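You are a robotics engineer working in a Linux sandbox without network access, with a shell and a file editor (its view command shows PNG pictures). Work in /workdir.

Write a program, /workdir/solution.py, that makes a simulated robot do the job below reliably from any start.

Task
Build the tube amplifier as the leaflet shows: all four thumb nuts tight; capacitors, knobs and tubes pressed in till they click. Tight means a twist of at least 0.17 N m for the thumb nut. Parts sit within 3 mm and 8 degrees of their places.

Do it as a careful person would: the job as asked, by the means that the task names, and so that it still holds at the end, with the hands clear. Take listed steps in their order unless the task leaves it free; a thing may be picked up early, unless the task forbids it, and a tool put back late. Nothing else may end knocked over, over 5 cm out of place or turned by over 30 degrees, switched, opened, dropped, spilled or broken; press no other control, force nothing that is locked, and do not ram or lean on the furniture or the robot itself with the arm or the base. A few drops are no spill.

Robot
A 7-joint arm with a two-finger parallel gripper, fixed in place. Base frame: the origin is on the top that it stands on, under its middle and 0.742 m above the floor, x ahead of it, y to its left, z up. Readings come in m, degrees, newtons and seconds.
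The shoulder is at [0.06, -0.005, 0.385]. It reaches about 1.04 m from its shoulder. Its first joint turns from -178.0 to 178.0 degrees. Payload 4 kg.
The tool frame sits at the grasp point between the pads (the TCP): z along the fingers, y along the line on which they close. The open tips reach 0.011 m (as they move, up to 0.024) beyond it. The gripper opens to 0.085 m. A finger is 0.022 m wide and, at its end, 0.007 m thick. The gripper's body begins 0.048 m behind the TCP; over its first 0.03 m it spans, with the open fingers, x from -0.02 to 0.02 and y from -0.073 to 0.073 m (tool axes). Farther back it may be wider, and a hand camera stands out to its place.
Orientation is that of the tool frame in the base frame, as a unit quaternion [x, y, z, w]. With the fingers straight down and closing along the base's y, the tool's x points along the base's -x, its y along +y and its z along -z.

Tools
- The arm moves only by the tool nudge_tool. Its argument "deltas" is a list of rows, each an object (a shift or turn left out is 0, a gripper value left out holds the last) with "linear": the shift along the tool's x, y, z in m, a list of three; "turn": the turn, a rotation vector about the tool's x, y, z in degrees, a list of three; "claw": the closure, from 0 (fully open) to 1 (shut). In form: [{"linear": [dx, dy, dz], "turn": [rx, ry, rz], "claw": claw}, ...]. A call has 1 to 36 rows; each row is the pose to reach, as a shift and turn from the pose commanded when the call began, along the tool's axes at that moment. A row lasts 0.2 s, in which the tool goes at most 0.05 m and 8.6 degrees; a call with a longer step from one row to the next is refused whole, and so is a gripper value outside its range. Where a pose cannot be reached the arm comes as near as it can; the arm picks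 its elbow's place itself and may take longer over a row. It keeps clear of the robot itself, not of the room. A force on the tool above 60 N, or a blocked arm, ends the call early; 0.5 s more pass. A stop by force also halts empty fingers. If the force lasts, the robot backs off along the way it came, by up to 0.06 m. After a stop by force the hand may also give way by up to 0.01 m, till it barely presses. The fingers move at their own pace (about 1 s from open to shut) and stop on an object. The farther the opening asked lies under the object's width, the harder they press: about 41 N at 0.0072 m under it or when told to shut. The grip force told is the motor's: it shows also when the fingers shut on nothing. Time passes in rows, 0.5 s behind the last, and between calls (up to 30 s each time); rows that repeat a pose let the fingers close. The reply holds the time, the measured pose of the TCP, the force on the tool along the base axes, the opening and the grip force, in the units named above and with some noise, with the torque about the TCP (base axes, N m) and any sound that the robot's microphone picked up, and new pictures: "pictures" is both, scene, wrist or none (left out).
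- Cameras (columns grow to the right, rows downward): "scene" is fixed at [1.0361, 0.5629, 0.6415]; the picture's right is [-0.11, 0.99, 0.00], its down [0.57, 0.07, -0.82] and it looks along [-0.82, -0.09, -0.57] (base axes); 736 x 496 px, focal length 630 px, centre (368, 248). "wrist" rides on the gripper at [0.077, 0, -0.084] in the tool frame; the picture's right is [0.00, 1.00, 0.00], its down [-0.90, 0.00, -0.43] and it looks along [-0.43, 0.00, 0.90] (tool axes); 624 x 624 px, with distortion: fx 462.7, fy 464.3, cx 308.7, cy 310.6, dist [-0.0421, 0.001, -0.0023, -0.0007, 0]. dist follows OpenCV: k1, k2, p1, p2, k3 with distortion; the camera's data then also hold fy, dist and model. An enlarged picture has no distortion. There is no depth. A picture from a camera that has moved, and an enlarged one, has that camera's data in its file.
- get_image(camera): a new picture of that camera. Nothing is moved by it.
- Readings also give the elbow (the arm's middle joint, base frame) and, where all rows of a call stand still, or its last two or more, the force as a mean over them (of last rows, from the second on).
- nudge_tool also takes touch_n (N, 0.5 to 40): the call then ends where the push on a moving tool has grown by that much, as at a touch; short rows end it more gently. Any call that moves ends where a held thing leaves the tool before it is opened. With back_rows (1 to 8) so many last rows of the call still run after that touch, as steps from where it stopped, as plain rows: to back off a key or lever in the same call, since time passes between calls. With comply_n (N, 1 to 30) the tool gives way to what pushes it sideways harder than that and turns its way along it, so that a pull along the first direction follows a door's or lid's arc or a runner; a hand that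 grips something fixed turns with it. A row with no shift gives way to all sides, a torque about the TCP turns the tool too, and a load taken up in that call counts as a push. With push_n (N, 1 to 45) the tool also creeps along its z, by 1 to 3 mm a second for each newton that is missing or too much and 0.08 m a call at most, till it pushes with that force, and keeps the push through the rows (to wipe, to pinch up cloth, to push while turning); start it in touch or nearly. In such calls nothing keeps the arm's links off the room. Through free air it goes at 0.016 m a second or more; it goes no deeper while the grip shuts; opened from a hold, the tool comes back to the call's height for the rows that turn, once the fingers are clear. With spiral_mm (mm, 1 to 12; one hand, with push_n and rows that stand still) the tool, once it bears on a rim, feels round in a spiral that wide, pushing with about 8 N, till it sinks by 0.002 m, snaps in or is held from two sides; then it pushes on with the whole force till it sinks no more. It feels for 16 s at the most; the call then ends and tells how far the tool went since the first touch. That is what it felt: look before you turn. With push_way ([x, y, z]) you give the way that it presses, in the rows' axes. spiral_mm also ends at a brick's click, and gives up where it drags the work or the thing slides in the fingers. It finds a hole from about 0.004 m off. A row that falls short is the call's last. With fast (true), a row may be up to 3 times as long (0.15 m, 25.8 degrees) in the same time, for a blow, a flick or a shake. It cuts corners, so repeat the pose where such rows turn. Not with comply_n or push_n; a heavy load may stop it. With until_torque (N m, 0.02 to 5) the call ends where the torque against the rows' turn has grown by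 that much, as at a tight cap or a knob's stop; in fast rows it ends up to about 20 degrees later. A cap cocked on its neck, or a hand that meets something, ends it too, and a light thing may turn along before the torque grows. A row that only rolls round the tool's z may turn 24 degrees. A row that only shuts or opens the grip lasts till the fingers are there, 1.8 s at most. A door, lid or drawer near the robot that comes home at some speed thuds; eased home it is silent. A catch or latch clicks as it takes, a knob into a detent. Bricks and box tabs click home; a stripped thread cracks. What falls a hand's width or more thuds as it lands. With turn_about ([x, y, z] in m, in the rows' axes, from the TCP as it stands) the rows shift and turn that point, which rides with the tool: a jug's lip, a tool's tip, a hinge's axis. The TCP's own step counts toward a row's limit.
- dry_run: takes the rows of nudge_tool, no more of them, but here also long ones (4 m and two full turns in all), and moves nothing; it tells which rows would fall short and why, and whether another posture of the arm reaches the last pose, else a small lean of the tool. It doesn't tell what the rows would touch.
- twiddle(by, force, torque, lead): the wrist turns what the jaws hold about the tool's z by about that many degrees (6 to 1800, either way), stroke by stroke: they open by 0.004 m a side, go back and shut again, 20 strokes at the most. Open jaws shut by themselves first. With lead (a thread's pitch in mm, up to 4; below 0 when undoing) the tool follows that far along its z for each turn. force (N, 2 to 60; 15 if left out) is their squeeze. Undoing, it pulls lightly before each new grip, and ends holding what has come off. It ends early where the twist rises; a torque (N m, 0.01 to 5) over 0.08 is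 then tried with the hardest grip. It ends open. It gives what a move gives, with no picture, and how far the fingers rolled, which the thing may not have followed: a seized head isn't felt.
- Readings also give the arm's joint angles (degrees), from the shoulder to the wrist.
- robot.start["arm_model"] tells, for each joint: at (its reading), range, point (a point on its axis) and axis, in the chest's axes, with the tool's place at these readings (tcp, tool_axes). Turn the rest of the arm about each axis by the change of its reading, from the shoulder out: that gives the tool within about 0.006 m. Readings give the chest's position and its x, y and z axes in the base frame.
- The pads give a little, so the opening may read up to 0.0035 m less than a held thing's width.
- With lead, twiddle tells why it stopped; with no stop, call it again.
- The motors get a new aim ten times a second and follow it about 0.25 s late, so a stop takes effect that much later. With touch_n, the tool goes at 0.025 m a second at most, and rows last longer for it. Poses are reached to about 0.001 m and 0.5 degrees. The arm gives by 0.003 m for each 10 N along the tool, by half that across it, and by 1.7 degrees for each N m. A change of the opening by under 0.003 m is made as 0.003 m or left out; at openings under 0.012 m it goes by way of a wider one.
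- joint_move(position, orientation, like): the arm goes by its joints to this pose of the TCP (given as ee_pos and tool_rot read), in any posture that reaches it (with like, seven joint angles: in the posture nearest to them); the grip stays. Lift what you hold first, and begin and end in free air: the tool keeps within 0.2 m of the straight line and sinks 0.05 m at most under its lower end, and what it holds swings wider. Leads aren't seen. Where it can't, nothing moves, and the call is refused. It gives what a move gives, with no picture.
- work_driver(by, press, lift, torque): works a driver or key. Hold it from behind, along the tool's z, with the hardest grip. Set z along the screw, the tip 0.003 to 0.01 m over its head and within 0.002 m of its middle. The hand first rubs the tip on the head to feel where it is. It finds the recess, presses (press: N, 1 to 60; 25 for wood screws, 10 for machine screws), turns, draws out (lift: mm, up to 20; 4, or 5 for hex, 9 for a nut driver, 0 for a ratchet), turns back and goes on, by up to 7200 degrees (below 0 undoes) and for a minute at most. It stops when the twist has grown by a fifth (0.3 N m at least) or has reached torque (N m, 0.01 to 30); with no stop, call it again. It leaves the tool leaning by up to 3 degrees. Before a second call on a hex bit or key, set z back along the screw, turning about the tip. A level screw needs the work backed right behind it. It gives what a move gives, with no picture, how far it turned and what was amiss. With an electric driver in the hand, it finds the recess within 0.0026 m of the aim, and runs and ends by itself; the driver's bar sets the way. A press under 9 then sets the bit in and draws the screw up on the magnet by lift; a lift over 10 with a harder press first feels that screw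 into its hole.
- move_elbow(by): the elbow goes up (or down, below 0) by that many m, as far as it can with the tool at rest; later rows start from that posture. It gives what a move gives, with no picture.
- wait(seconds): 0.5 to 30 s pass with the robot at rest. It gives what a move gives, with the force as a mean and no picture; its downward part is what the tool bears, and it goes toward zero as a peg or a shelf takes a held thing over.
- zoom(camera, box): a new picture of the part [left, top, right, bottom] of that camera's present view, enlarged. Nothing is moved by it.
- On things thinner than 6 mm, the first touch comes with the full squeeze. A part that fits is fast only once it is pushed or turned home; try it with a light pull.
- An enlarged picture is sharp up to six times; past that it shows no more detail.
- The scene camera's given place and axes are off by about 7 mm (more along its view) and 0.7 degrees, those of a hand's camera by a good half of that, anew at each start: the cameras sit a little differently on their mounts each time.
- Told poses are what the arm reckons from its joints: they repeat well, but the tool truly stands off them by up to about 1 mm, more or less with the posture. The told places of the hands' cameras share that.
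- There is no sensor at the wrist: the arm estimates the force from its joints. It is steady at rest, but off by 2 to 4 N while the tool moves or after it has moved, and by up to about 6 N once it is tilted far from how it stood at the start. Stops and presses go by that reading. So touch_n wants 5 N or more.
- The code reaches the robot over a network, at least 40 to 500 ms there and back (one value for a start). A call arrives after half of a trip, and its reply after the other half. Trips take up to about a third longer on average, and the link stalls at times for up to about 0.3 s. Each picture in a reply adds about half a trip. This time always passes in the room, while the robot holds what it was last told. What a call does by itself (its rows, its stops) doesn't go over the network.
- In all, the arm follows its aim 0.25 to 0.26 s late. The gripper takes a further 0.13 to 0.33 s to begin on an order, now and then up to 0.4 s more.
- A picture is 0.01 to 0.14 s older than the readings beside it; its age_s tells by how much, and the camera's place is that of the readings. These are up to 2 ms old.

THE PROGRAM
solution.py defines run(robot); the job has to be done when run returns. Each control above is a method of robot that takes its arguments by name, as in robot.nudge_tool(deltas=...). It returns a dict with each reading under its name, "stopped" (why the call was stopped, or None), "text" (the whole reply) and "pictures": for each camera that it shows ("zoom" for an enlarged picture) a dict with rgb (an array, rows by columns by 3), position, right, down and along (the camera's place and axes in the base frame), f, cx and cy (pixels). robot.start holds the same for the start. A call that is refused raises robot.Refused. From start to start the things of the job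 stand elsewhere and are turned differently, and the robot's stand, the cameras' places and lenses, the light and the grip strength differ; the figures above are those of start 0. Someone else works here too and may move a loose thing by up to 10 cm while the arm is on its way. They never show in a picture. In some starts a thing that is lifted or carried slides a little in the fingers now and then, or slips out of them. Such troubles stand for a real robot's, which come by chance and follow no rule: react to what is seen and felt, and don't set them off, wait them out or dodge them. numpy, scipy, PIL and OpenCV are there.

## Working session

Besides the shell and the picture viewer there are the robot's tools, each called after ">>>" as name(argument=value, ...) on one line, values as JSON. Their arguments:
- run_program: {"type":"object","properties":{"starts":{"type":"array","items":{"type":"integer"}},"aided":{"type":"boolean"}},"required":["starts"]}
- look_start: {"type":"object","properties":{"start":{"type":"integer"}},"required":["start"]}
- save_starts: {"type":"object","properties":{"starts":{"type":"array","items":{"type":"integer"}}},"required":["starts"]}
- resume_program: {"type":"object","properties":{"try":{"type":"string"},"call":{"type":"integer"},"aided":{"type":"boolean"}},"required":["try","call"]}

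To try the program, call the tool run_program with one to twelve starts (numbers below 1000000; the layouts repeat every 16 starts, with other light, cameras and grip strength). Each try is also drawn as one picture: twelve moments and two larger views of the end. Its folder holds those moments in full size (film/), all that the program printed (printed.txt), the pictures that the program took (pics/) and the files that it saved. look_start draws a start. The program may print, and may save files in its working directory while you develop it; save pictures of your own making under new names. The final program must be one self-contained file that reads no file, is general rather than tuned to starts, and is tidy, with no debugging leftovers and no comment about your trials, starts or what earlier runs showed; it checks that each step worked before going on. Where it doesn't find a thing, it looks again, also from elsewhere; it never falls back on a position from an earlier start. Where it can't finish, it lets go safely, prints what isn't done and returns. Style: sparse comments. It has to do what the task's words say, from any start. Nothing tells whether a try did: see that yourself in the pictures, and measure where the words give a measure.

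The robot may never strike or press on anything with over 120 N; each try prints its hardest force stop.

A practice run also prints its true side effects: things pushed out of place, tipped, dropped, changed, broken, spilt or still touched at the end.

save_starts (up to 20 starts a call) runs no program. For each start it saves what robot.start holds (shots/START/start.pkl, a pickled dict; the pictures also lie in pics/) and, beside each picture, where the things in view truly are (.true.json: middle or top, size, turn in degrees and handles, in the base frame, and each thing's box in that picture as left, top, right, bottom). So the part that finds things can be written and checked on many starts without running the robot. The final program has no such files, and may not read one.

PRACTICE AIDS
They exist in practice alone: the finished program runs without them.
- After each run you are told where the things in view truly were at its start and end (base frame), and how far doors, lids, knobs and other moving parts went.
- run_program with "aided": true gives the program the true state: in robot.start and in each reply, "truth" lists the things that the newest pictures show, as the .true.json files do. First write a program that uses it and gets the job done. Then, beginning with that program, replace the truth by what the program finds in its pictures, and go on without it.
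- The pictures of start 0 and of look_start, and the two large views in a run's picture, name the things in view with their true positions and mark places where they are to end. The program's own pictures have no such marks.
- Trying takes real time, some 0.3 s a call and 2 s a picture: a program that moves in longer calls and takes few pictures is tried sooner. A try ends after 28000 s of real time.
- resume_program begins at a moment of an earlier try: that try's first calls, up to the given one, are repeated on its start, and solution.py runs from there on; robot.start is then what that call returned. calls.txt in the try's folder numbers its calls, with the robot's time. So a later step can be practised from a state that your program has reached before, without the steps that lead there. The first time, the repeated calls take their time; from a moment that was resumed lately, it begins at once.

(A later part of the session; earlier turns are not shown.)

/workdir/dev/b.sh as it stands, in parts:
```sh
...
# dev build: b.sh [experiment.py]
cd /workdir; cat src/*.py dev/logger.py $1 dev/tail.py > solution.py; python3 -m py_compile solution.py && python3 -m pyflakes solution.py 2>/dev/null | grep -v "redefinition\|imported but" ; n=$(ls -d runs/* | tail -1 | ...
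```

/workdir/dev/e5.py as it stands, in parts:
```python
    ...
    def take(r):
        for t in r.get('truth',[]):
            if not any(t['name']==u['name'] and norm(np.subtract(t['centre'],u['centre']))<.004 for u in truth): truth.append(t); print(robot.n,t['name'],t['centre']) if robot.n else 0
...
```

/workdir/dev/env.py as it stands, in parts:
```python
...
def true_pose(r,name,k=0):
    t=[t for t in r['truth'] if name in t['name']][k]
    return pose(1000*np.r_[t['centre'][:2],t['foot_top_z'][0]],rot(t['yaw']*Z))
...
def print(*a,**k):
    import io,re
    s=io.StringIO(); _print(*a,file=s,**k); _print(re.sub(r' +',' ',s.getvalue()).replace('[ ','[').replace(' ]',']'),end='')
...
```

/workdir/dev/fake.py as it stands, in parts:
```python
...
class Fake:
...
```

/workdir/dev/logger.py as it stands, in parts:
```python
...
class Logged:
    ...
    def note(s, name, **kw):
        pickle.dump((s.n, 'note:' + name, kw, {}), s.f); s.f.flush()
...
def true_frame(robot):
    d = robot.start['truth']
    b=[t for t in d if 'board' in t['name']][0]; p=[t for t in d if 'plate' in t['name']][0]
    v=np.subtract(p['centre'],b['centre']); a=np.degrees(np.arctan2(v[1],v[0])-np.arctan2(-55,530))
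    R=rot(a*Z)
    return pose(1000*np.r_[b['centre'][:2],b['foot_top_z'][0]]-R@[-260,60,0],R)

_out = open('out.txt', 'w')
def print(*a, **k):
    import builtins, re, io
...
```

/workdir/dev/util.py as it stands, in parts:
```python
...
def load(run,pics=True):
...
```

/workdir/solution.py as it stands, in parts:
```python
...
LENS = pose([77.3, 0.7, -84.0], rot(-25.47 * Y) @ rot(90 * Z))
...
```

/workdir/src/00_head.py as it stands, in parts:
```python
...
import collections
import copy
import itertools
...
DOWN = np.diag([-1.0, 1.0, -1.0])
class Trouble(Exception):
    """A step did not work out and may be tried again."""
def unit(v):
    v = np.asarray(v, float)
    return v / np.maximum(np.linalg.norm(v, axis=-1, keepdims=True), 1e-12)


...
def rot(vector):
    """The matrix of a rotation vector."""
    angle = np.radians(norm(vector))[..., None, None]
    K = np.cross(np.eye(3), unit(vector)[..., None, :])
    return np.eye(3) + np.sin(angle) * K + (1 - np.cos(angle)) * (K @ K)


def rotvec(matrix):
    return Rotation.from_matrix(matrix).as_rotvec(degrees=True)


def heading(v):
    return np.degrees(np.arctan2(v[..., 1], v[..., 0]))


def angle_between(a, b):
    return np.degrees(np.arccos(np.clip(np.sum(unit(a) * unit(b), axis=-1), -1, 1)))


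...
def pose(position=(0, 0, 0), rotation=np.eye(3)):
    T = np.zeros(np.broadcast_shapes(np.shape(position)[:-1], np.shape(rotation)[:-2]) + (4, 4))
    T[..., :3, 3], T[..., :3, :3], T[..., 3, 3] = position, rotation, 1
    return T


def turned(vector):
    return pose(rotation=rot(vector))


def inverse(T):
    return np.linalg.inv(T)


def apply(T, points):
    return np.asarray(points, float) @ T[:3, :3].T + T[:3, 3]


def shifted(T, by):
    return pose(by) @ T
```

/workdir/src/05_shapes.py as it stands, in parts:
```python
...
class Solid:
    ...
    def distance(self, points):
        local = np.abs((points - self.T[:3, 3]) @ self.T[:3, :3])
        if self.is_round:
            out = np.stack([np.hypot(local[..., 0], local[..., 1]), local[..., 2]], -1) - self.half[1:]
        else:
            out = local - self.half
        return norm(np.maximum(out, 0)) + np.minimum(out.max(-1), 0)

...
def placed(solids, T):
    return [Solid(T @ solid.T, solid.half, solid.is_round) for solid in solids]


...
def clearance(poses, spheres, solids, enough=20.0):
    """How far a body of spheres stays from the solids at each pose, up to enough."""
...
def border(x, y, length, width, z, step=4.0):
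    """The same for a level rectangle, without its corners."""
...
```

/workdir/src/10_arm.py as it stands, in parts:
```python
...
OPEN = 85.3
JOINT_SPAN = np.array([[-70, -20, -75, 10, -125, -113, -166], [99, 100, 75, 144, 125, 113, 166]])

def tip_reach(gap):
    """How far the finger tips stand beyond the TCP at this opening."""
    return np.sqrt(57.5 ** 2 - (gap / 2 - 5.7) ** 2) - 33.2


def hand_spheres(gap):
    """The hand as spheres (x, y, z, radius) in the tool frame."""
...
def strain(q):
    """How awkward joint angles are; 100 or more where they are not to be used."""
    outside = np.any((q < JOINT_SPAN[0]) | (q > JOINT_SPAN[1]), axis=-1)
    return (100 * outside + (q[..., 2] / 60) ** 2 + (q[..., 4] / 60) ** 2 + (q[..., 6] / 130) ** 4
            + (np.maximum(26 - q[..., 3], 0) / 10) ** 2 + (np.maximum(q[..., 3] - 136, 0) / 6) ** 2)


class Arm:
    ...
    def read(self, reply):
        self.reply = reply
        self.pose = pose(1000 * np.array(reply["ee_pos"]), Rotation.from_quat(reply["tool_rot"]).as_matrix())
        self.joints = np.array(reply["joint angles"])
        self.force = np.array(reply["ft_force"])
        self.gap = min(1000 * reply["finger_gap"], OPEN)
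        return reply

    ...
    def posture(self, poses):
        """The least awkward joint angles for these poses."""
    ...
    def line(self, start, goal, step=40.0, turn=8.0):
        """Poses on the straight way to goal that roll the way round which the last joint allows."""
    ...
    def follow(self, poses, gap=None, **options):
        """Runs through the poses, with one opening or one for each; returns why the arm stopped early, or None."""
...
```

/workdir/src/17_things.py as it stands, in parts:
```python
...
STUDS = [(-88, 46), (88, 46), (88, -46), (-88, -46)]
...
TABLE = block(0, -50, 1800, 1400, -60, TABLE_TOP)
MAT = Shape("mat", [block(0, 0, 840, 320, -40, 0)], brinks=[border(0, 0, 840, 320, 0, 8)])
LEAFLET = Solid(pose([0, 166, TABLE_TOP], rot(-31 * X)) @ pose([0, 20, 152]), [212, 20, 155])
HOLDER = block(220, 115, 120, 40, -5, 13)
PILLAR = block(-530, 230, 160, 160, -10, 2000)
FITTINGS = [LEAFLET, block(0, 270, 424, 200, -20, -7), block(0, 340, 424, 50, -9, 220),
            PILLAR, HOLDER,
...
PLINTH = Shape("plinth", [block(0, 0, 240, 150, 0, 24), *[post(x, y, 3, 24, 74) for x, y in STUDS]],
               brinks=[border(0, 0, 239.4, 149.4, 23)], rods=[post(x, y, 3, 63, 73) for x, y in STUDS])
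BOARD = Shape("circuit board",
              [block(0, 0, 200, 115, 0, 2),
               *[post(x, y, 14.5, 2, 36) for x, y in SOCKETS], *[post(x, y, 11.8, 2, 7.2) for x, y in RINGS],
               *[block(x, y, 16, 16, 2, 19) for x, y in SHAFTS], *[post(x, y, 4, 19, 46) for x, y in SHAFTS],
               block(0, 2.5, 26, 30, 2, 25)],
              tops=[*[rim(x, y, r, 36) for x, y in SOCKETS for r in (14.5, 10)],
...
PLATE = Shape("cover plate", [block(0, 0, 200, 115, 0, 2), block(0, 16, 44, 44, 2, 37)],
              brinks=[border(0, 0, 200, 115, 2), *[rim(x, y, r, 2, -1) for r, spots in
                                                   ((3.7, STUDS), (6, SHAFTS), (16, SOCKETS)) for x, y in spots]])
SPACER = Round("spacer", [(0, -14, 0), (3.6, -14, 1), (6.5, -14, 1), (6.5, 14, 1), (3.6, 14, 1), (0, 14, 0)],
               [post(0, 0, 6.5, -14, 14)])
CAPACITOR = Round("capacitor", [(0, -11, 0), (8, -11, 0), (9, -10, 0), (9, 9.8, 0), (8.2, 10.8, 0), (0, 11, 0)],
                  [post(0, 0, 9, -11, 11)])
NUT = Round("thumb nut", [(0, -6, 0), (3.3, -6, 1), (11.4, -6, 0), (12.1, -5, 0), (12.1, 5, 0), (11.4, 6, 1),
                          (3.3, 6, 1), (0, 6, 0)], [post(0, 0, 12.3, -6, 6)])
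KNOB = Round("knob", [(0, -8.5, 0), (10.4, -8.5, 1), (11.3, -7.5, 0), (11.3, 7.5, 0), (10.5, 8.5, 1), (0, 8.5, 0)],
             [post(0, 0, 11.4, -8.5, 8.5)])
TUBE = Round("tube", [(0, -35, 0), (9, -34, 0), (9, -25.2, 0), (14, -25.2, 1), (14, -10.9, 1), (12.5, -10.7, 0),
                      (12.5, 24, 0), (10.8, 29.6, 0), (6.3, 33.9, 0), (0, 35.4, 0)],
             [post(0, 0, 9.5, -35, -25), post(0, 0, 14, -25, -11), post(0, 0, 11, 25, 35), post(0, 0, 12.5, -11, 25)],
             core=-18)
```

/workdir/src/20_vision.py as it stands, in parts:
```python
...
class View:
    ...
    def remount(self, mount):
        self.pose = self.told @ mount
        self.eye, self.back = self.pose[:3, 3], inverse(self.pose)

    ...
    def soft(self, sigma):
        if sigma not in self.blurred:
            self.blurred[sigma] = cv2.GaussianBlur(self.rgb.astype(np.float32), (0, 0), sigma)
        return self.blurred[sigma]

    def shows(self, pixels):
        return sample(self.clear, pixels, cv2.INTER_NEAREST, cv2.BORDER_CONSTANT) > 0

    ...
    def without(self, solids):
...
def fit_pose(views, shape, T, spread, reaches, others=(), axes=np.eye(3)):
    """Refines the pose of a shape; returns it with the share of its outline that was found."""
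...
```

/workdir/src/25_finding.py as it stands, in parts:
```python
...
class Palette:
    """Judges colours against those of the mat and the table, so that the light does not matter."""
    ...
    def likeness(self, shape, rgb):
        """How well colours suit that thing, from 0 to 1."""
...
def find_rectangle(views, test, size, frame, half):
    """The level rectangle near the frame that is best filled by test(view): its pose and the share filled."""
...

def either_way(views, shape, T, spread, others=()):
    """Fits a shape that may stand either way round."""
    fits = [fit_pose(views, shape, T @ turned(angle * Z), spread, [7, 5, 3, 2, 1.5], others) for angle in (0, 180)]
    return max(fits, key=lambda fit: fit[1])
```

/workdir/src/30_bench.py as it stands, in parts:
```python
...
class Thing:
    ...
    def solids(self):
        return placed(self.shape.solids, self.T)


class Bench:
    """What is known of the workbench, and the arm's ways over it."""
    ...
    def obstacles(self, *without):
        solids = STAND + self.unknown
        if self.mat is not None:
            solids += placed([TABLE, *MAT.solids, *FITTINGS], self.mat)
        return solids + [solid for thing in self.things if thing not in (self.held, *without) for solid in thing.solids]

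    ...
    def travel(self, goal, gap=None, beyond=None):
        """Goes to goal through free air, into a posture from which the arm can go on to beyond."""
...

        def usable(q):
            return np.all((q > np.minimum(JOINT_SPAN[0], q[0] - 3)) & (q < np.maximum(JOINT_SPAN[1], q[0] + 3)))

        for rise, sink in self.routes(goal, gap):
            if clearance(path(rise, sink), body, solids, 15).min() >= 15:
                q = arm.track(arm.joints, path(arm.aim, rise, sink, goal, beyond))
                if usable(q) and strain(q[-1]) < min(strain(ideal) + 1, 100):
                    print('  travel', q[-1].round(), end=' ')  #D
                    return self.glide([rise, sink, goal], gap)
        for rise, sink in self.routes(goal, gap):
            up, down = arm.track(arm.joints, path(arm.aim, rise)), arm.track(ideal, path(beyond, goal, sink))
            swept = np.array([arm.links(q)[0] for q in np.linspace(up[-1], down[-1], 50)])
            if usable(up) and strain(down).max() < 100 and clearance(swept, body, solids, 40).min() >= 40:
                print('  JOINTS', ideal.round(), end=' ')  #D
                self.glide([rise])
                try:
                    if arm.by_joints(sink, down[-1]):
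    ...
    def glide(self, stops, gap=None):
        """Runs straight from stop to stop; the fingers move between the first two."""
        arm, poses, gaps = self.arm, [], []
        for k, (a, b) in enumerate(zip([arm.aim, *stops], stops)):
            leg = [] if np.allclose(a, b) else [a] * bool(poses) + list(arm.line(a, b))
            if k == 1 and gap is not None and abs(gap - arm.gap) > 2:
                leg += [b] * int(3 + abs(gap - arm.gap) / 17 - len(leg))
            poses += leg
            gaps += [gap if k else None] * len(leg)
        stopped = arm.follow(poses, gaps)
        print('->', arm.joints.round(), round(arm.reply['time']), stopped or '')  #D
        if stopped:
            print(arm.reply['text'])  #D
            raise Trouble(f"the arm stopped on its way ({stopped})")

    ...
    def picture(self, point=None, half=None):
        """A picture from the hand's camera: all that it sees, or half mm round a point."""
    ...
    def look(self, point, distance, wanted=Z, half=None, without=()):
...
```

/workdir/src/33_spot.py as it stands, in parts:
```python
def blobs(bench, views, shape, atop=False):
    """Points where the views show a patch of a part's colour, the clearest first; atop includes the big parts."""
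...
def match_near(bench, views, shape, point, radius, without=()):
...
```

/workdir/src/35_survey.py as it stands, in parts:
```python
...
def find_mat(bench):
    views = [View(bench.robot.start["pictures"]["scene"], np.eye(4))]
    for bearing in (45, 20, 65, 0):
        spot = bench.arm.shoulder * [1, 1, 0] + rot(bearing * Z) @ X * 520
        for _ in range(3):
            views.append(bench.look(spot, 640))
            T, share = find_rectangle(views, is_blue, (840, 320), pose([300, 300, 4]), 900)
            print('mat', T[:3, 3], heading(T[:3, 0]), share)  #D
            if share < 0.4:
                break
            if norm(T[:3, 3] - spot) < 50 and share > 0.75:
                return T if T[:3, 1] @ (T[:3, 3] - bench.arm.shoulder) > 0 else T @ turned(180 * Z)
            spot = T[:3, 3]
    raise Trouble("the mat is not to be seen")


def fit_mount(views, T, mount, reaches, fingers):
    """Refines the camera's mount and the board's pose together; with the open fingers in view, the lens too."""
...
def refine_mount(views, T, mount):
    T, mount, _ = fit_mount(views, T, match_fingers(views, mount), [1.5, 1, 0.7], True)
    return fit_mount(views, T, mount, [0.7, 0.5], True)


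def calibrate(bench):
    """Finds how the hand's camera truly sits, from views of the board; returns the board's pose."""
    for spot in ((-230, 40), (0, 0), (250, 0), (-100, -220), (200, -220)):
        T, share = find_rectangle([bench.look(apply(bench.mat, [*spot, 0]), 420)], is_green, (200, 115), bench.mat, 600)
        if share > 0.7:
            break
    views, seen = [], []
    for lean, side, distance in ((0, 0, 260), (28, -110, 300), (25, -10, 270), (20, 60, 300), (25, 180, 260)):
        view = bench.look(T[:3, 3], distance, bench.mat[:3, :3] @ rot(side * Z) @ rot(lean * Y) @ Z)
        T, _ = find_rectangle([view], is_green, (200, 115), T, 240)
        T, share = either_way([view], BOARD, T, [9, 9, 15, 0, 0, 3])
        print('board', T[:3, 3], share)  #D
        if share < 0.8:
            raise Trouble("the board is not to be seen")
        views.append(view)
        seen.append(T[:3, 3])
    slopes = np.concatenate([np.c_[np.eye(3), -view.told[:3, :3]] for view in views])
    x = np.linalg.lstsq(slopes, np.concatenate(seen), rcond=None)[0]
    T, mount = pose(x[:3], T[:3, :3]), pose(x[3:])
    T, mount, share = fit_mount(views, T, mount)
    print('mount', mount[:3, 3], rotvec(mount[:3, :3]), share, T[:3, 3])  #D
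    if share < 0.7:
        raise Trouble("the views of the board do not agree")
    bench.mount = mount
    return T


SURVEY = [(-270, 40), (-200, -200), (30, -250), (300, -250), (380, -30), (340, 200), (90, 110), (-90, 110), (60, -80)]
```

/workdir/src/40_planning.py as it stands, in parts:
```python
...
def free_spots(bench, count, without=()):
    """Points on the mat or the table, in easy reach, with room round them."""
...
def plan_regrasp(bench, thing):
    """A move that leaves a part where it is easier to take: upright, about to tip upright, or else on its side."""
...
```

View /workdir/dev/a.png

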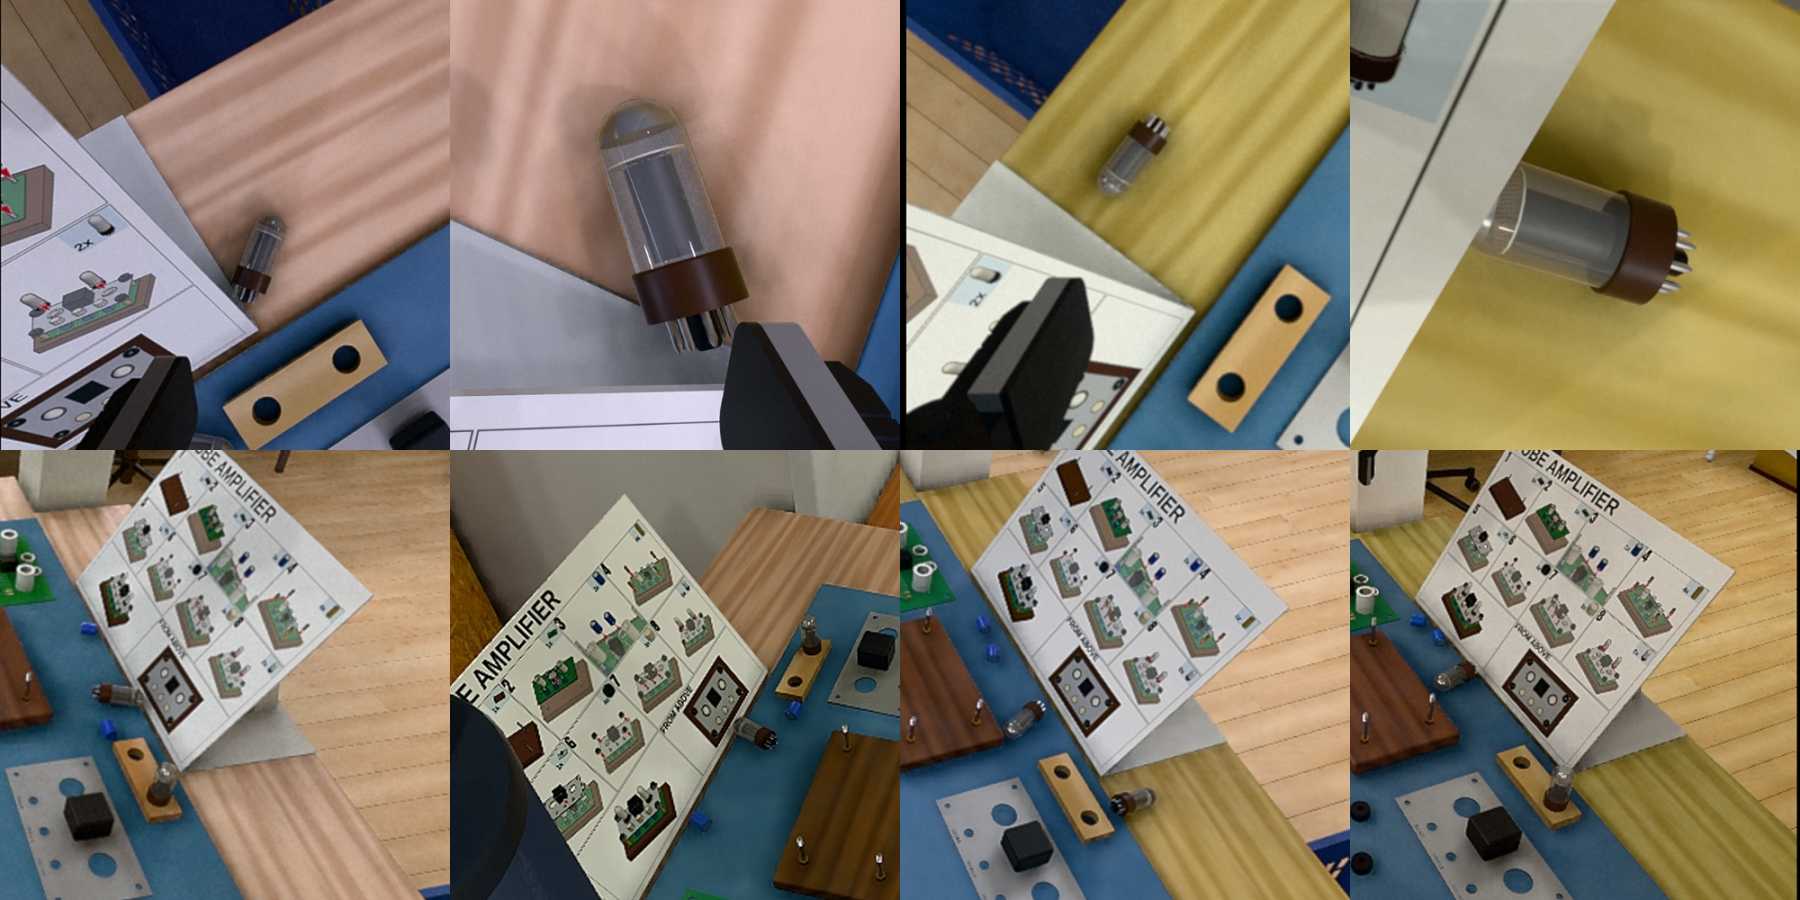

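```bash
cd /workdir; sed -i 's/@ pose(\[0, 20, 152\]), \[212, 20, 155\])/@ pose([0, 5, 152]), [211, 5, 155])/; s/block(0, 340, 424, 50, -9, 220)/block(0, 320, 360, 70, -9, 190)/' src/17_things.py
cat > dev/hard.py <<'E'
from fake import *
def setup(n):
    r=Fake(n); b=Bench(r); b.mat=true_frame(r); b.unknown=[]
    for sh,name in((PLINTH,'plinth'),): b.things.append(Thing(sh,true_pose(r.start,name)))
    b.things.append(Thing(PLATE,b.things[0].T@pose(61*Z)))
    return r,b
def show(b,m):
    if not m: return None
    return f"cost {m.cost:.1f} pitch {m.pitch} w {m.width:.0f} gap {m.gap:.0f} lean {angle_between(m.take[:3,2],-Z):.0f} toward {heading(-(inverse(b.mat)@m.take)[:3,2]):.0f} q {b.arm.posture(m.take).round()}"
if __name__=='__main__':
  for n,sh,p,tilt,hs in ((0,TUBE,(249,181,9),104,(50,70,90,110,130)),(11,TUBE,(240,214,4),92,(37,)),(13,TUBE,(275,276,5),92,(180,))):
    r,b=setup(n)
    for h in hs:
        th=Thing(sh,b.mat@pose(p,rot(h*Z)@rot(tilt*Y))); print(n,h,show(b,plan_regrasp(b,th)))
E
python3 dev/hard.py
```

```text
0 50 cost 8.0 pitch -135 w 25 gap 35 lean 32 toward -117 q [74. 90. 0. 16. -22. 48. 24.]
0 70 cost 5.3 pitch 135 w 25 gap 35 lean 32 toward -123 q [75. 87. -0. 24. -19. 41. -127.]
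0 90 cost 5.1 pitch 135 w 25 gap 35 lean 35 toward -115 q [73. 87. -0. 26. -30. 41. -92.]
0 110 cost 4.4 pitch 105 w 25 gap 35 lean 29 toward -154 q [83. 87. -0. 22. 10. 43. -109.]
0 130 cost 4.5 pitch 105 w 25 gap 35 lean 29 toward -134 q [79. 86. 0. 26. -7. 40. -75.]
11 37 None
13 180 None
```

```bash
cd /workdir; cat > dev/t2.py <<'E'
from hard import *
rng=np.random.default_rng(0)
for n,p,h in ((11,(240,214,4),37),(13,(275,276,5),180)):
    r,b=setup(n); T=b.mat@pose(p,rot(h*Z)@rot(92*Y)); N=400000; so=b.obstacles()
    R=Rotation.random(N,rng).as_matrix(); R=R[R[:,2,2]<-.2]; N=len(R)
    al=rng.uniform(0,30,N); bite=rng.uniform(0,8,N); side=rng.uniform(-10,10,N)
    tools=pose(T[:3,3]+al[:,None]*T[:3,2],R)@pose(np.c_[-side,0*al,bite-24])
    q=b.arm.posture(tools); k=strain(q)<100; print(n,k.sum())
    for gap in (0,35,55):
        room=np.concatenate([clearance(t,hand_spheres(gap),so,5) for t in np.array_split(tools[k],20)]); I=np.flatnonzero(k)[room>1]
        sk=np.degrees(np.arcsin(np.abs(R[I,:,1]@T[:3,2]))); print(' gap',gap,len(I))
        for j in np.argsort(sk)[np.unique(np.linspace(0,len(I)-1,7).astype(int))] if len(I) and gap else []:
            i=I[j]; print('  skew',round(sk[j]),'roll',round(np.degrees(np.arcsin(R[i,2,1]))),'lean',round(angle_between(R[i,:,2],-Z)),'to',round(heading(-b.mat[:3,:3].T@R[i,:,2])),'al,bite,side',np.round([al[i],bite[i],side[i]]),q[i].round(),'up',strain(b.arm.posture(shifted(tools[i],48*Z))).round())
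E
python3 dev/t2.py
```

```text
11 28346
 gap 0 379
 gap 35 0
 gap 55 0
13 15237
 gap 0 0
 gap 35 0
 gap 55 0
```

```bash
cd /workdir; python3 -c "
import pickle;print(pickle.load(open('shots/13/start.pkl','rb'))['arm_model']['range'])"; sed -i 's/\[99, 100, 75, 144/[99, 116, 75, 144/' src/10_arm.py; python3 dev/t2.py
```

```text
[[-175.0, 175.0], [-126.0, 126.0], [-175.0, 175.0], [2.0, 145.0], [-175.0, 175.0], [-117.0, 117.0], [-175.0, 175.0]]
11 30039
 gap 0 379
 gap 35 0
 gap 55 0
13 17649
 gap 0 0
 gap 35 0
 gap 55 0
```

```bash
cd /workdir; cat > dev/t3.py <<'E'
from hard import *
rng=np.random.default_rng(0)
for n,p,h in ((11,(240,214,4),37),(13,(275,276,5),180)):
    r,b=setup(n); T=b.mat@pose(p,rot(h*Z)@rot(92*Y)); N=300000; so=b.obstacles(); print(apply(inverse(b.mat),b.arm.shoulder),b.arm.upper,b.arm.fore,b.arm.hand)
    R=Rotation.random(N,rng).as_matrix(); R=R[R[:,2,2]<-.1]; N=len(R)
    al=rng.uniform(-30,33,N); bite=rng.uniform(-5,4,N); side=rng.uniform(-10,10,N)
    tools=pose(T[:3,3]+al[:,None]*T[:3,2],R)@pose(np.c_[-side,0*al,bite-24])
    q=b.arm.posture(tools); k=strain(q)<100
    for gap in (0,35):
        room=np.concatenate([clearance(t,hand_spheres(gap),so,5) for t in np.array_split(tools[k],20)]); o=np.argsort(-room)[:5]; I=np.flatnonzero(k)[o]
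        for j,i in enumerate(I):
            hs=hand_spheres(gap); D=np.array([s.distance(apply(tools[i],hs[:,:3]))-hs[:,3] for s in so]); a,c=np.unravel_index(D.argmin(),D.shape)
            print(n,gap,'room',room[o[j]].round(),'solid',a,hs[c].round(),'skew',round(np.degrees(np.arcsin(abs(R[i,:,1]@T[:3,2])))),'roll',round(np.degrees(np.arcsin(R[i,2,1]))),'lean',round(angle_between(R[i,:,2],-Z)),'to',round(heading(-b.mat[:3,:3].T@R[i,:,2])),np.round([al[i],bite[i],side[i]]),q[i].round())
E
python3 dev/t3.py
```

```text
[-431.41 -326.52 381.8] 420.78866429598605 314.46284359205305 309.5001453957655
11 0 room 5.0 solid 4 [-11. -8. 24. 0.] skew 39 roll 41 lean 41 to -105 [8. 2. 6.] [59. 91. 0. 22. -43. 45. 156.]
11 0 room 5.0 solid 4 [11. 8. 24. 0.] skew 49 roll -34 lean 34 to -120 [18. 3. -8.] [64. 89. -0. 21. -23. 41. -50.]
11 0 room 5.0 solid 6 [6. 26. -27. 8.] skew 8 roll 31 lean 46 to -100 [-8. -2. 9.] [57. 89. 0. 28. -54. 47. -137.]
11 0 room 5.0 solid 4 [11. 8. 24. 0.] skew 45 roll -39 lean 40 to -104 [10. -2. -9.] [59. 93. 0. 15. -39. 50. -35.]
11 0 room 5.0 solid 6 [13. 8. -20. 6.] skew 9 roll 40 lean 44 to -98 [-2. -4. -2.] [57. 90. -0. 25. -50. 49. -161.]
11 35 room 4.0 solid 6 [-13. 25. -21. 6.] skew 44 roll -25 lean 29 to -136 [12. -4. -5.] [69. 86. 0. 25. -5. 40. -53.]
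11 35 room 3.0 solid 4 [11. -25. 23. 0.] skew 40 roll 35 lean 35 to -108 [-12. -4. 4.] [61. 85. -0. 32. -36. 42. 155.]
11 35 room 3.0 solid 6 [13. 23. -32. 6.] skew 36 roll 32 lean 34 to -124 [3. -4. 7.] [53. 87. -48. 38. 48. 34. 120.]
11 35 room 3.0 solid 4 [-11. 25. 23. 0.] skew 39 roll -31 lean 31 to -116 [6. -4. 0.] [64. 87. -0. 25. -23. 43. -33.]
11 35 room 2.0 solid 4 [-11. 25. 23. 0.] skew 51 roll -28 lean 28 to -129 [-7. -0. -8.] [67. 84. 0. 30. -11. 39. -57.]
[-437.06 -337.2 382.9] 420.7807623929592 314.40206742322795 309.50003231017604
13 0 room 2.0 solid 4 [-6. 56. -63. 8.] skew 3 roll -58 lean 60 to -108 [8. -4. -0.] [42. 100. 0. 15. -74. 38. 18.]
13 0 room 0.0 solid 6 [-41. -20. -94. 16.] skew 50 roll -16 lean 57 to -115 [-11. -4. -10.] [44. 100. -0. 11. -61. 33. 58.]
13 0 room -0.0 solid 6 [0. -24. -78. 22.] skew 14 roll -47 lean 55 to -108 [8. -4. 3.] [43. 100. 0. 10. -59. 40. 17.]
13 0 room -0.0 solid 4 [-11. -8. 24. 0.] skew 65 roll 13 lean 52 to -123 [-27. -3. 9.] [46. 98. 0. 14. -46. 26. 75.]
13 0 room -1.0 solid 6 [0. -24. -78. 22.] skew 64 roll 24 lean 57 to -122 [-25. -5. 6.] [45. 96. -0. 22. -73. 23. 116.]
13 35 room -1.0 solid 6 [0. -24. -78. 22.] skew 66 roll 5 lean 63 to -117 [-19. 1. -2.] [43. 101. -0. 16. -81. 29. 102.]
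13 35 room -1.0 solid 6 [-41. -20. -94. 16.] skew 62 roll 2 lean 57 to -119 [-22. 3. 1.] [45. 101. 0. 11. -60. 28. 76.]
13 35 room -2.0 solid 4 [-11. -25. 23. 0.] skew 63 roll 3 lean 59 to -118 [-25. -2. 9.] [44. 100. 0. 16. -72. 28. 90.]
13 35 room -2.0 solid 6 [0. -24. -78. 22.] skew 64 roll 4 lean 56 to -119 [-17. 3. -0.] [45. 100. 0. 13. -59. 28. 78.]
13 35 room -2.0 solid 6 [-41. -20. -94. 16.] skew 63 roll 3 lean 62 to -119 [-22. 1. 3.] [44. 100. 0. 19. -83. 26. 101.]
```

```bash
cd /workdir
python3 - <<'E'
s=open('src/33_spot.py').read()
s+='''def match_slab(bench, views, shape, point, half, without=()):
    """The pose of a big part whose foot is level with the point, and the share of its outline that shows."""
    slab = shape.solids[0]
    top = (slab.T[2, 3] + slab.half[2]) * Z
    T, _ = find_rectangle([view.without(placed([LEAFLET, PILLAR], bench.mat)) for view in views],
                          lambda view: bench.palette.likeness(shape, view.soft(1.5)), 2 * slab.half[:2],
                          pose(point + top, bench.mat[:3, :3]), half)
    others = [] if bench.unknown else bench.obstacles(*without)
    fits = [fit_pose(views, shape, shifted(T, -top) @ turned(angle * Z), [8, 8, 12 * (bench.mount is None), 0, 0, 3],
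                     [7, 5, 3, 2, 1.5], others) for angle in (0, 180)[:1 if shape is PLINTH else 2]]
    return max(fits, key=lambda fit: fit[1])


def close_views(bench, point, half, sides, without=()):
    """Enlarged views of a point, from those of the sides that the camera gets to."""
    views, sides = [], list(sides)
    while sides:
        eye = (bench.arm.pose @ LENS)[:3, 3]
        side = sides.pop(int(np.argmin(angle_between(np.array(sides), eye - point))))
        with contextlib.suppress(Trouble):
            views.append(bench.look(point, 250, side, half, without))
    return views


def flanks(bench, point):
    across = np.cross(Z, unit((point - bench.arm.shoulder) * [1, 1, 0]))
    return [Z + 0.45 * across, Z - 0.45 * across]


def taken(bench, T):
    return any(solid.distance(T[:3, 3]) < 3 for thing in bench.things for solid in thing.solids)


def add_parts(bench, views, shape, atop=False):
    """Adds the parts of this kind that the views show to the known things; doubtful ones get a close look."""
    def missing():
        return COUNTS[shape] - sum(thing.shape is shape for thing in bench.things)

    radius, sure = 12 - shape.core, {TUBE: 0.45, CAPACITOR: 0.45}.get(shape, 0.55)
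    found = [match_near(bench, views, shape, point, radius)
             for point in blobs(bench, views, shape, atop)[:missing() + (7 if shape is TUBE else 5)]]
    for score, T in sorted(found, key=lambda one: -one[0]):
        if missing() and score > 0.5 * sure and not taken(bench, T):
            print(shape.name, round(score, 2), end=' ')  #D
            if score < sure:
                close = close_views(bench, T[:3, 3], 60, flanks(bench, T[:3, 3]))
                score, T = match_near(bench, close, shape, T[:3, 3], radius)
            if score > 0.75 * sure and not taken(bench, T):
                bench.things.append(Thing(shape, T))
            print(round(score, 2), T is not None and where(bench, T))  #D


'''
open('src/33_spot.py','w').write(s)
s=open('src/25_finding.py').read()
s=s[:s.index('def either_way')]
open('src/25_finding.py','w').write(s)
s=open('src/17_things.py').read().replace("brinks=[border(0, 0, 840, 320, 0, 8)]","tops=[border(0, 0, 840, 320, 0, 8)]").rstrip('\n')+"\nCOUNTS = {CAPACITOR: 2, NUT: 4, KNOB: 3, TUBE: 2, SPACER: 4}\n\n\n"
open('src/17_things.py','w').write(s)
s=open('src/00_head.py').read().replace("import copy","import contextlib\nimport copy")
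open('src/00_head.py','w').write(s)

s=open('src/35_survey.py').read()
s=s.replace("find_rectangle(views, is_blue,","find_rectangle(views, blue_sheet,")
s=s.replace('''                return T if T[:3, 1] @ (T[:3, 3] - bench.arm.shoulder) > 0 else T @ turned(180 * Z)
''','''                bench.mat = T if T[:3, 1] @ (T[:3, 3] - bench.arm.shoulder) > 0 else T @ turned(180 * Z)
                bench.palette = Palette(views[1:], bench.mat)
                return
''')
s=s[:s.index('def calibrate')]+'''def calibrate(bench):
    """Finds how the hand's camera truly sits, from views of the board; returns the board's pose and the views."""
    for spot in ((-230, 40), (0, 0), (250, 0), (-100, -220), (200, -220)):
        views = [bench.look(apply(bench.mat, [*spot, 0]), 420)]
        T, share = match_slab(bench, views, BOARD, bench.mat[:3, 3], 600)
        if share > 0.7:
            break
    seen = [T[:3, 3]]
    for lean, side, distance in ((0, 0, 240), (28, -110, 300), (25, -10, 270), (20, 60, 300), (25, 180, 260)):
        views.append(bench.look(T[:3, 3], distance, bench.mat[:3, :3] @ rot(side * Z) @ rot(lean * Y) @ Z))
        T, share = match_slab(bench, views[-1:], BOARD, T[:3, 3], 240)
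        print('board', T[:3, 3], share)  #D
        if share < 0.7:
            raise Trouble("the board is not to be seen")
        seen.append(T[:3, 3])
    slopes = np.concatenate([np.c_[np.eye(3), -view.told[:3, :3]] for view in views])
    x = np.linalg.lstsq(slopes, np.concatenate(seen), rcond=None)[0]
    T, mount = pose(x[:3], T[:3, :3]), pose(x[3:])
    for reaches in ([5, 4, 3], [2, 1.5, 1]):
        T, mount, share = fit_mount(views, T, mount, reaches, False)
    print('mount', mount[:3, 3], rotvec(mount[:3, :3]), share, T[:3, 3])  #D
    if share < 0.7:
        raise Trouble("the views of the board do not agree")
    bench.mount = mount
    return T, views


def feel_height(bench):
    """Touches a free spot with the finger tips; returns how much higher it is than it looked."""
    arm, spot = bench.arm, free_spots(bench, 1)[0]
    tool = pose(spot + tip_reach(0) * Z, rot(heading(arm.shoulder - spot) * Z) @ DOWN)
    bench.travel(shifted(tool, 35 * Z), 0)
    touched = (arm.follow(arm.line(arm.aim, shifted(tool, 7 * Z), 5), touch_n=8)
               or arm.follow(arm.line(arm.aim, shifted(tool, -10 * Z), 0.7), touch_n=6))
    rise = arm.pose[2, 3] - tool[2, 3]
    print('touch', rise, arm.reply['text'])  #D
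    arm.follow(arm.line(arm.aim, shifted(tool, 45 * Z), 15))
    if not touched or abs(rise) > 7:
        raise Trouble("the bench is not where it looked to be")
    return rise


def overview(bench):
    spots = [(-270, 40), (-200, -200), (30, -250), (300, -250), (380, -30), (340, 200), (90, 110), (-90, 110), (60, -80)]
    views = []
    for x, y in spots:
        with contextlib.suppress(Trouble):
            views.append(bench.look(apply(bench.mat, [x, y, 0]), 400))
    return views


def survey(bench):
    """Finds the mat, the camera's mount, the height of the bench and all things on it."""
    find_mat(bench)
    board, board_views = calibrate(bench)
    bench.mat[2, 3] = board[2, 3]
    views = overview(bench)
    bench.mat, _ = find_rectangle(views, blue_sheet, (840, 320), bench.mat, 520)
    bench.mat, share = fit_pose(views, MAT, bench.mat, [9, 9, 0, 0, 0, 2], [14, 10, 6, 4, 2])
    bench.palette = Palette(views, bench.mat)
    for shape in (PLINTH, BOARD, PLATE):
        T, share = match_slab(bench, views, shape, bench.mat[:3, 3], 580)
        print(shape.name, round(share, 2), where(bench, T))  #D
        bench.things.append(Thing(shape, T))
    for shape in COUNTS:
        add_parts(bench, views, shape)
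    bench.unknown = []
    rise = feel_height(bench) * Z
    _, bench.mount, share = refine_mount(board_views, shifted(board, rise), bench.mount @ pose(-rise))
    print('mount', bench.mount[:3, 3], share)  #D
    bench.mat = shifted(bench.mat, rise)
    for view in views:
        view.remount(bench.mount)
    for thing in bench.things:
        thing.T, _ = fit_pose(views, thing.shape, shifted(thing.T, rise), [2, 2, 0, 0, 0, 1], [3, 2],
                              bench.obstacles(thing))


'''
open('src/45_survey.py','w').write(s)
import os; os.remove('src/35_survey.py')
s=open('dev/logger.py').read()
s=s.replace("\n_out = open",'''def where(b,T):
    P=inverse(b.mat)@T
    return f"{P[:3,3].round(1)} t{angle_between(P[:3,2],Z):.0f} h{heading(P[:3,2] if abs(P[2,2])<.99 else P[:3,0]):.1f}"
def save(b,name):
    R.note('state',label=name,start={k:v for k,v in b.robot.start.items()},mount=b.mount,mat=b.mat,pal=vars(b.palette),aim=b.arm.aim,grip=b.grip,
           held=b.things.index(b.held) if b.held else None,things=[{**vars(t),'shape':t.shape.name} for t in b.things])
    print('STATE',name,'call',R.n)
def restore(robot,run,name):
    import glob
    f=open(glob.glob(f'/workdir/runs/{run}')[0]+'/log.pkl','rb')
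    while True:
        e=pickle.load(f)
        if e[1]=='note:state' and e[2]['label']==name: break
    s=e[2]; now=robot.start; robot.start=s['start']; b=Bench(robot); b.unknown=[]; R.n=e[0]
    b.arm.read(now if 'ee_pos' in now else robot.wait(seconds=.5)); b.arm.aim=s['aim']
    b.mount,b.mat,b.grip=s['mount'],s['mat'],s['grip']; b.palette=Palette.__new__(Palette); vars(b.palette).update(s['pal'])
    S={x.name:x for x in (PLINTH,BOARD,PLATE,*COUNTS)}
    for t in s['things']:
        b.things.append(Thing(S[t['shape']],t['T'])); vars(b.things[-1]).update({**t,'shape':S[t['shape']]})
    if s['held'] is not None: b.held=b.things[s['held']]
    return b

_out = open''')
open('dev/logger.py','w').write(s)
s=open('src/30_bench.py').read().replace("""                    print('  travel', q[-1].round(), end=' ')  #D\n""","""                    self.foreseen = q[-1]  #D\n""").replace("""        print('->', arm.joints.round(), round(arm.reply['time']), stopped or '')  #D\n""","")
open('src/30_bench.py','w').write(s)
E
cat > dev/e8.py <<'E'
def run(robot):
    b=Bench(robot); M=true_frame(robot)
    survey(b); print('mat err',(inverse(M)@b.mat)[:3,3],heading((inverse(M)@b.mat)[:3,0]))
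    save(b,'survey')
    P=b.things[0]
    for side in flanks(b,P.T[:3,3])+[Z-.5*b.mat[:3,1]]:
        b.look(apply(P.T,50*Z),270,side,without=[P]); robot.note('plinth')
        for x,y in STUDS: b.picture(apply(P.T,[x,y,52]),25); robot.note('stud')
    b.arm.read(robot.wait(seconds=.5)); save(b,'end')
E
dev/b.sh dev/e8.py
```

```text
(no output)
```

>>> run_program(starts=[8,14], aided=true)

```text
start 8: the program ran to its end; ended at 76 s after 57 calls; force stops 0; side effects: none; picture: runs/014_start8/film.png
truly, at the start (base frame, m): amplifier plinth middle [0.452, 0.296, 0.045], turned 2.0 degrees; circuit board middle [0.19, 0.357, 0.031], turned 2.0 degrees; cover plate middle [0.721, 0.32, 0.027], turned 2.0 degrees; brass spacer middle [0.12, 0.219, 0.022], turned 2.0 degrees; brass spacer middle [0.169, 0.221, 0.022], turned 2.0 degrees; brass spacer middle [0.286, 0.133, 0.013], turned 38.0 degrees; brass spacer middle [0.415, 0.084, 0.013], turned -24.0 degrees; capacitor middle [0.313, 0.402, 0.017], turned -129.0 degrees; capacitor middle [0.478, 0.427, 0.019], turned 2.0 degrees; thumb nut middle [0.613, 0.166, 0.014], turned 86.0 degrees; thumb nut middle [0.681, 0.136, 0.005], turned -155.0 degrees; thumb nut middle [0.664, 0.069, 0.005], turned -126.0 degrees; thumb nut middle [0.792, 0.182, 0.014], turned -71.0 degrees; amplifier tube middle [0.534, 0.434, 0.022], turned -75.0 degrees; amplifier tube middle [0.786, 0.566, 0.013], turned 39.0 degrees; control knob middle [0.434, 0.17, 0.017], turned 107.0 degrees
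truly, at the end (base frame, m): amplifier plinth middle [0.452, 0.296, 0.045], turned 2.0 degrees; circuit board middle [0.19, 0.357, 0.031], turned 2.0 degrees; cover plate middle [0.721, 0.32, 0.027], turned 2.0 degrees; brass spacer middle [0.12, 0.219, 0.022], turned 2.0 degrees; brass spacer middle [0.169, 0.221, 0.022], turned 2.0 degrees; brass spacer middle [0.286, 0.133, 0.013], turned 38.0 degrees; brass spacer middle [0.415, 0.084, 0.013], turned -24.0 degrees; capacitor middle [0.313, 0.402, 0.017], turned -129.0 degrees; capacitor middle [0.478, 0.427, 0.019], turned 2.0 degrees; thumb nut middle [0.613, 0.166, 0.014], turned 86.0 degrees; thumb nut middle [0.681, 0.136, 0.005], turned -155.0 degrees; thumb nut middle [0.664, 0.069, 0.005], turned -126.0 degrees; thumb nut middle [0.792, 0.182, 0.014], turned -71.0 degrees; amplifier tube middle [0.534, 0.434, 0.022], turned -75.0 degrees; amplifier tube middle [0.786, 0.566, 0.013], turned 39.0 degrees; control knob middle [0.434, 0.17, 0.017], turned 107.0 degrees

start 14: the program ran to its end; ended at 103 s after 57 calls; force stops 0; side effects: none; picture: runs/014_start14/film.png
truly, at the start (base frame, m): amplifier plinth middle [0.366, 0.422, 0.043], turned -167.0 degrees; circuit board middle [0.077, 0.424, 0.029], turned 12.0 degrees; cover plate middle [0.607, 0.482, 0.025], turned 12.0 degrees; brass spacer middle [0.033, 0.276, 0.02], turned 12.0 degrees; brass spacer middle [0.082, 0.286, 0.02], turned 12.0 degrees; brass spacer middle [0.376, 0.249, 0.011], turned 31.0 degrees; brass spacer middle [0.334, 0.215, 0.011], turned -10.0 degrees; capacitor middle [0.315, 0.53, 0.015], turned 109.0 degrees; capacitor middle [0.348, 0.544, 0.017], turned 12.0 degrees; thumb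 nut middle [0.572, 0.301, 0.009], turned -100.0 degrees; thumb nut middle [0.591, 0.372, 0.012], turned 12.0 degrees; thumb nut middle [0.682, 0.323, 0.009], turned -122.0 degrees; thumb nut middle [0.621, 0.297, 0.003], turned 94.0 degrees; amplifier tube middle [0.403, 0.566, 0.019], turned -112.0 degrees; amplifier tube middle [0.558, 0.625, 0.019], turned -171.0 degrees; control knob middle [0.441, 0.226, 0.006], turned 140.0 degrees
truly, at the end (base frame, m): amplifier plinth middle [0.366, 0.422, 0.043], turned -167.0 degrees; circuit board middle [0.077, 0.424, 0.029], turned 12.0 degrees; cover plate middle [0.607, 0.482, 0.025], turned 12.0 degrees; brass spacer middle [0.033, 0.276, 0.02], turned 12.0 degrees; brass spacer middle [0.082, 0.286, 0.02], turned 12.0 degrees; brass spacer middle [0.376, 0.249, 0.011], turned 31.0 degrees; brass spacer middle [0.334, 0.215, 0.011], turned -10.0 degrees; capacitor middle [0.315, 0.53, 0.015], turned 109.0 degrees; capacitor middle [0.348, 0.544, 0.017], turned 12.0 degrees; thumb nut middle [0.572, 0.301, 0.009], turned -100.0 degrees; thumb nut middle [0.591, 0.372, 0.012], turned 12.0 degrees; thumb nut middle [0.682, 0.323, 0.009], turned -122.0 degrees; thumb nut middle [0.621, 0.297, 0.003], turned 94.0 degrees; amplifier tube middle [0.403, 0.566, 0.019], turned -112.0 degrees; amplifier tube middle [0.558, 0.625, 0.019], turned -171.0 degrees; control knob middle [0.441, 0.226, 0.006], turned 140.0 degrees
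```

```bash
cd /workdir; cat runs/014_*/out.txt
```

```text
mat [326.79 434.7 4.] 10.0 0.9510478670634921
mat [345.9 426.08 4.] 12.0 0.9579461732609711
board [81.38 424.88 5.64] 0.9924528301886792
board [74.17 428.18 7.31] 0.9805068226120858
board [80.65 423.44 3.76] 0.9858906525573192
board [80.74 424.5 4.8] 1.0
board [77.23 428.99 5.59] 0.981203007518797
mount [-5.39 0.35 -0.24] [-0.02 0.24 -0.5] 0.9663627790003144 [76.74 424.48 5.89]
plinth 0.6 [21.9 -3.2 -0.] t0 h1.5
circuit board 0.81 [-260.6 60.1 -0.] t0 h0.1
cover plate 0.61 [270.5 4.6 0.] t0 h-0.1
touch -0.20988860228792205 time: 77.4
ee_pos: [0.5488, 0.2318, 0.0207]
tool_rot: [0.975, 0.221, 0.001, -0.001]
ft_force: [0.2, -1.7, 0.9]
ft_torque: [0.25, 0.17, 0.1]
finger_gap: 0.0
finger_force: 22.6
joint angles: [32.9, 60.9, 13.2, 86.2, -20.4, 35.2, 16.0]
elbow: [0.3722, 0.195, 0.588]
joints allow a turn about the tool's z of: [220.0, -220.0]
chest position: [-0.0001, -0.0001, 0.3846]
chest axes: [[1.0, 0.0, 0.0], [0.0, 1.0, 0.0], [0.0, 0.0, 1.0]]
stopped in row 18: the force on the tool changed by as much as was asked; the commanded pose now lies on the row's line, as far along as the tool got
mount [-5.32 0.18 -0.8] 0.9369939271255061
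mat err [0.77 1.47 -0.32] 0.18804840975084144
STATE survey call 38
STATE end call 57
mat [449.24 305.21 4.] 2.0 0.9336364233193277
mat [456.1 312.57 4.] 2.0 0.9827286122782446
board [188.17 361.21 5.71] 0.9927927927927928
board [186.09 357.31 4.67] 0.955078125
board [193.67 358.74 4.48] 0.9841549295774648
board [192.79 360.75 5.03] 0.9979674796747967
board [187.46 359.19 4.41] 0.9735915492957746
mount [0.3 3.54 -1.45] [-0.24 -0.28 -0.35] 0.9304960195958358 [190.32 357.31 7.87]
plinth 0.64 [0.5 -10.5 -0.] t0 h0.2
circuit board 0.69 [-260.3 60.1 0.] t0 h0.0
cover plate 0.42 [269.9 4.7 0.] t0 h-0.0
touch 0.11241550492410113 time: 60.7
ee_pos: [0.6016, 0.0217, 0.023]
tool_rot: [1.0, 0.021, 0.001, 0.0]
ft_force: [0.5, 1.8, 0.3]
ft_torque: [-0.31, 0.17, 0.04]
finger_gap: 0.0
finger_force: 29.2
joint angles: [10.4, 60.8, 14.2, 86.0, -21.4, 35.8, 16.7]
elbow: [0.423, 0.0609, 0.5891]
joints allow a turn about the tool's z of: [220.0, -220.0]
chest position: [0.0001, 0.0001, 0.3849]
chest axes: [[1.0, 0.0, 0.0], [0.0, 1.0, 0.0], [0.0, 0.0, 1.0]]
stopped in row 16: the force on the tool changed by as much as was asked; the commanded pose now lies on the row's line, as far along as the tool got
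mount [0.39 4.16 -1.33] 0.9023543990086741
mat err [0.05 0.17 -0.02] 0.04096394259579994
STATE survey call 38
STATE end call 57
```

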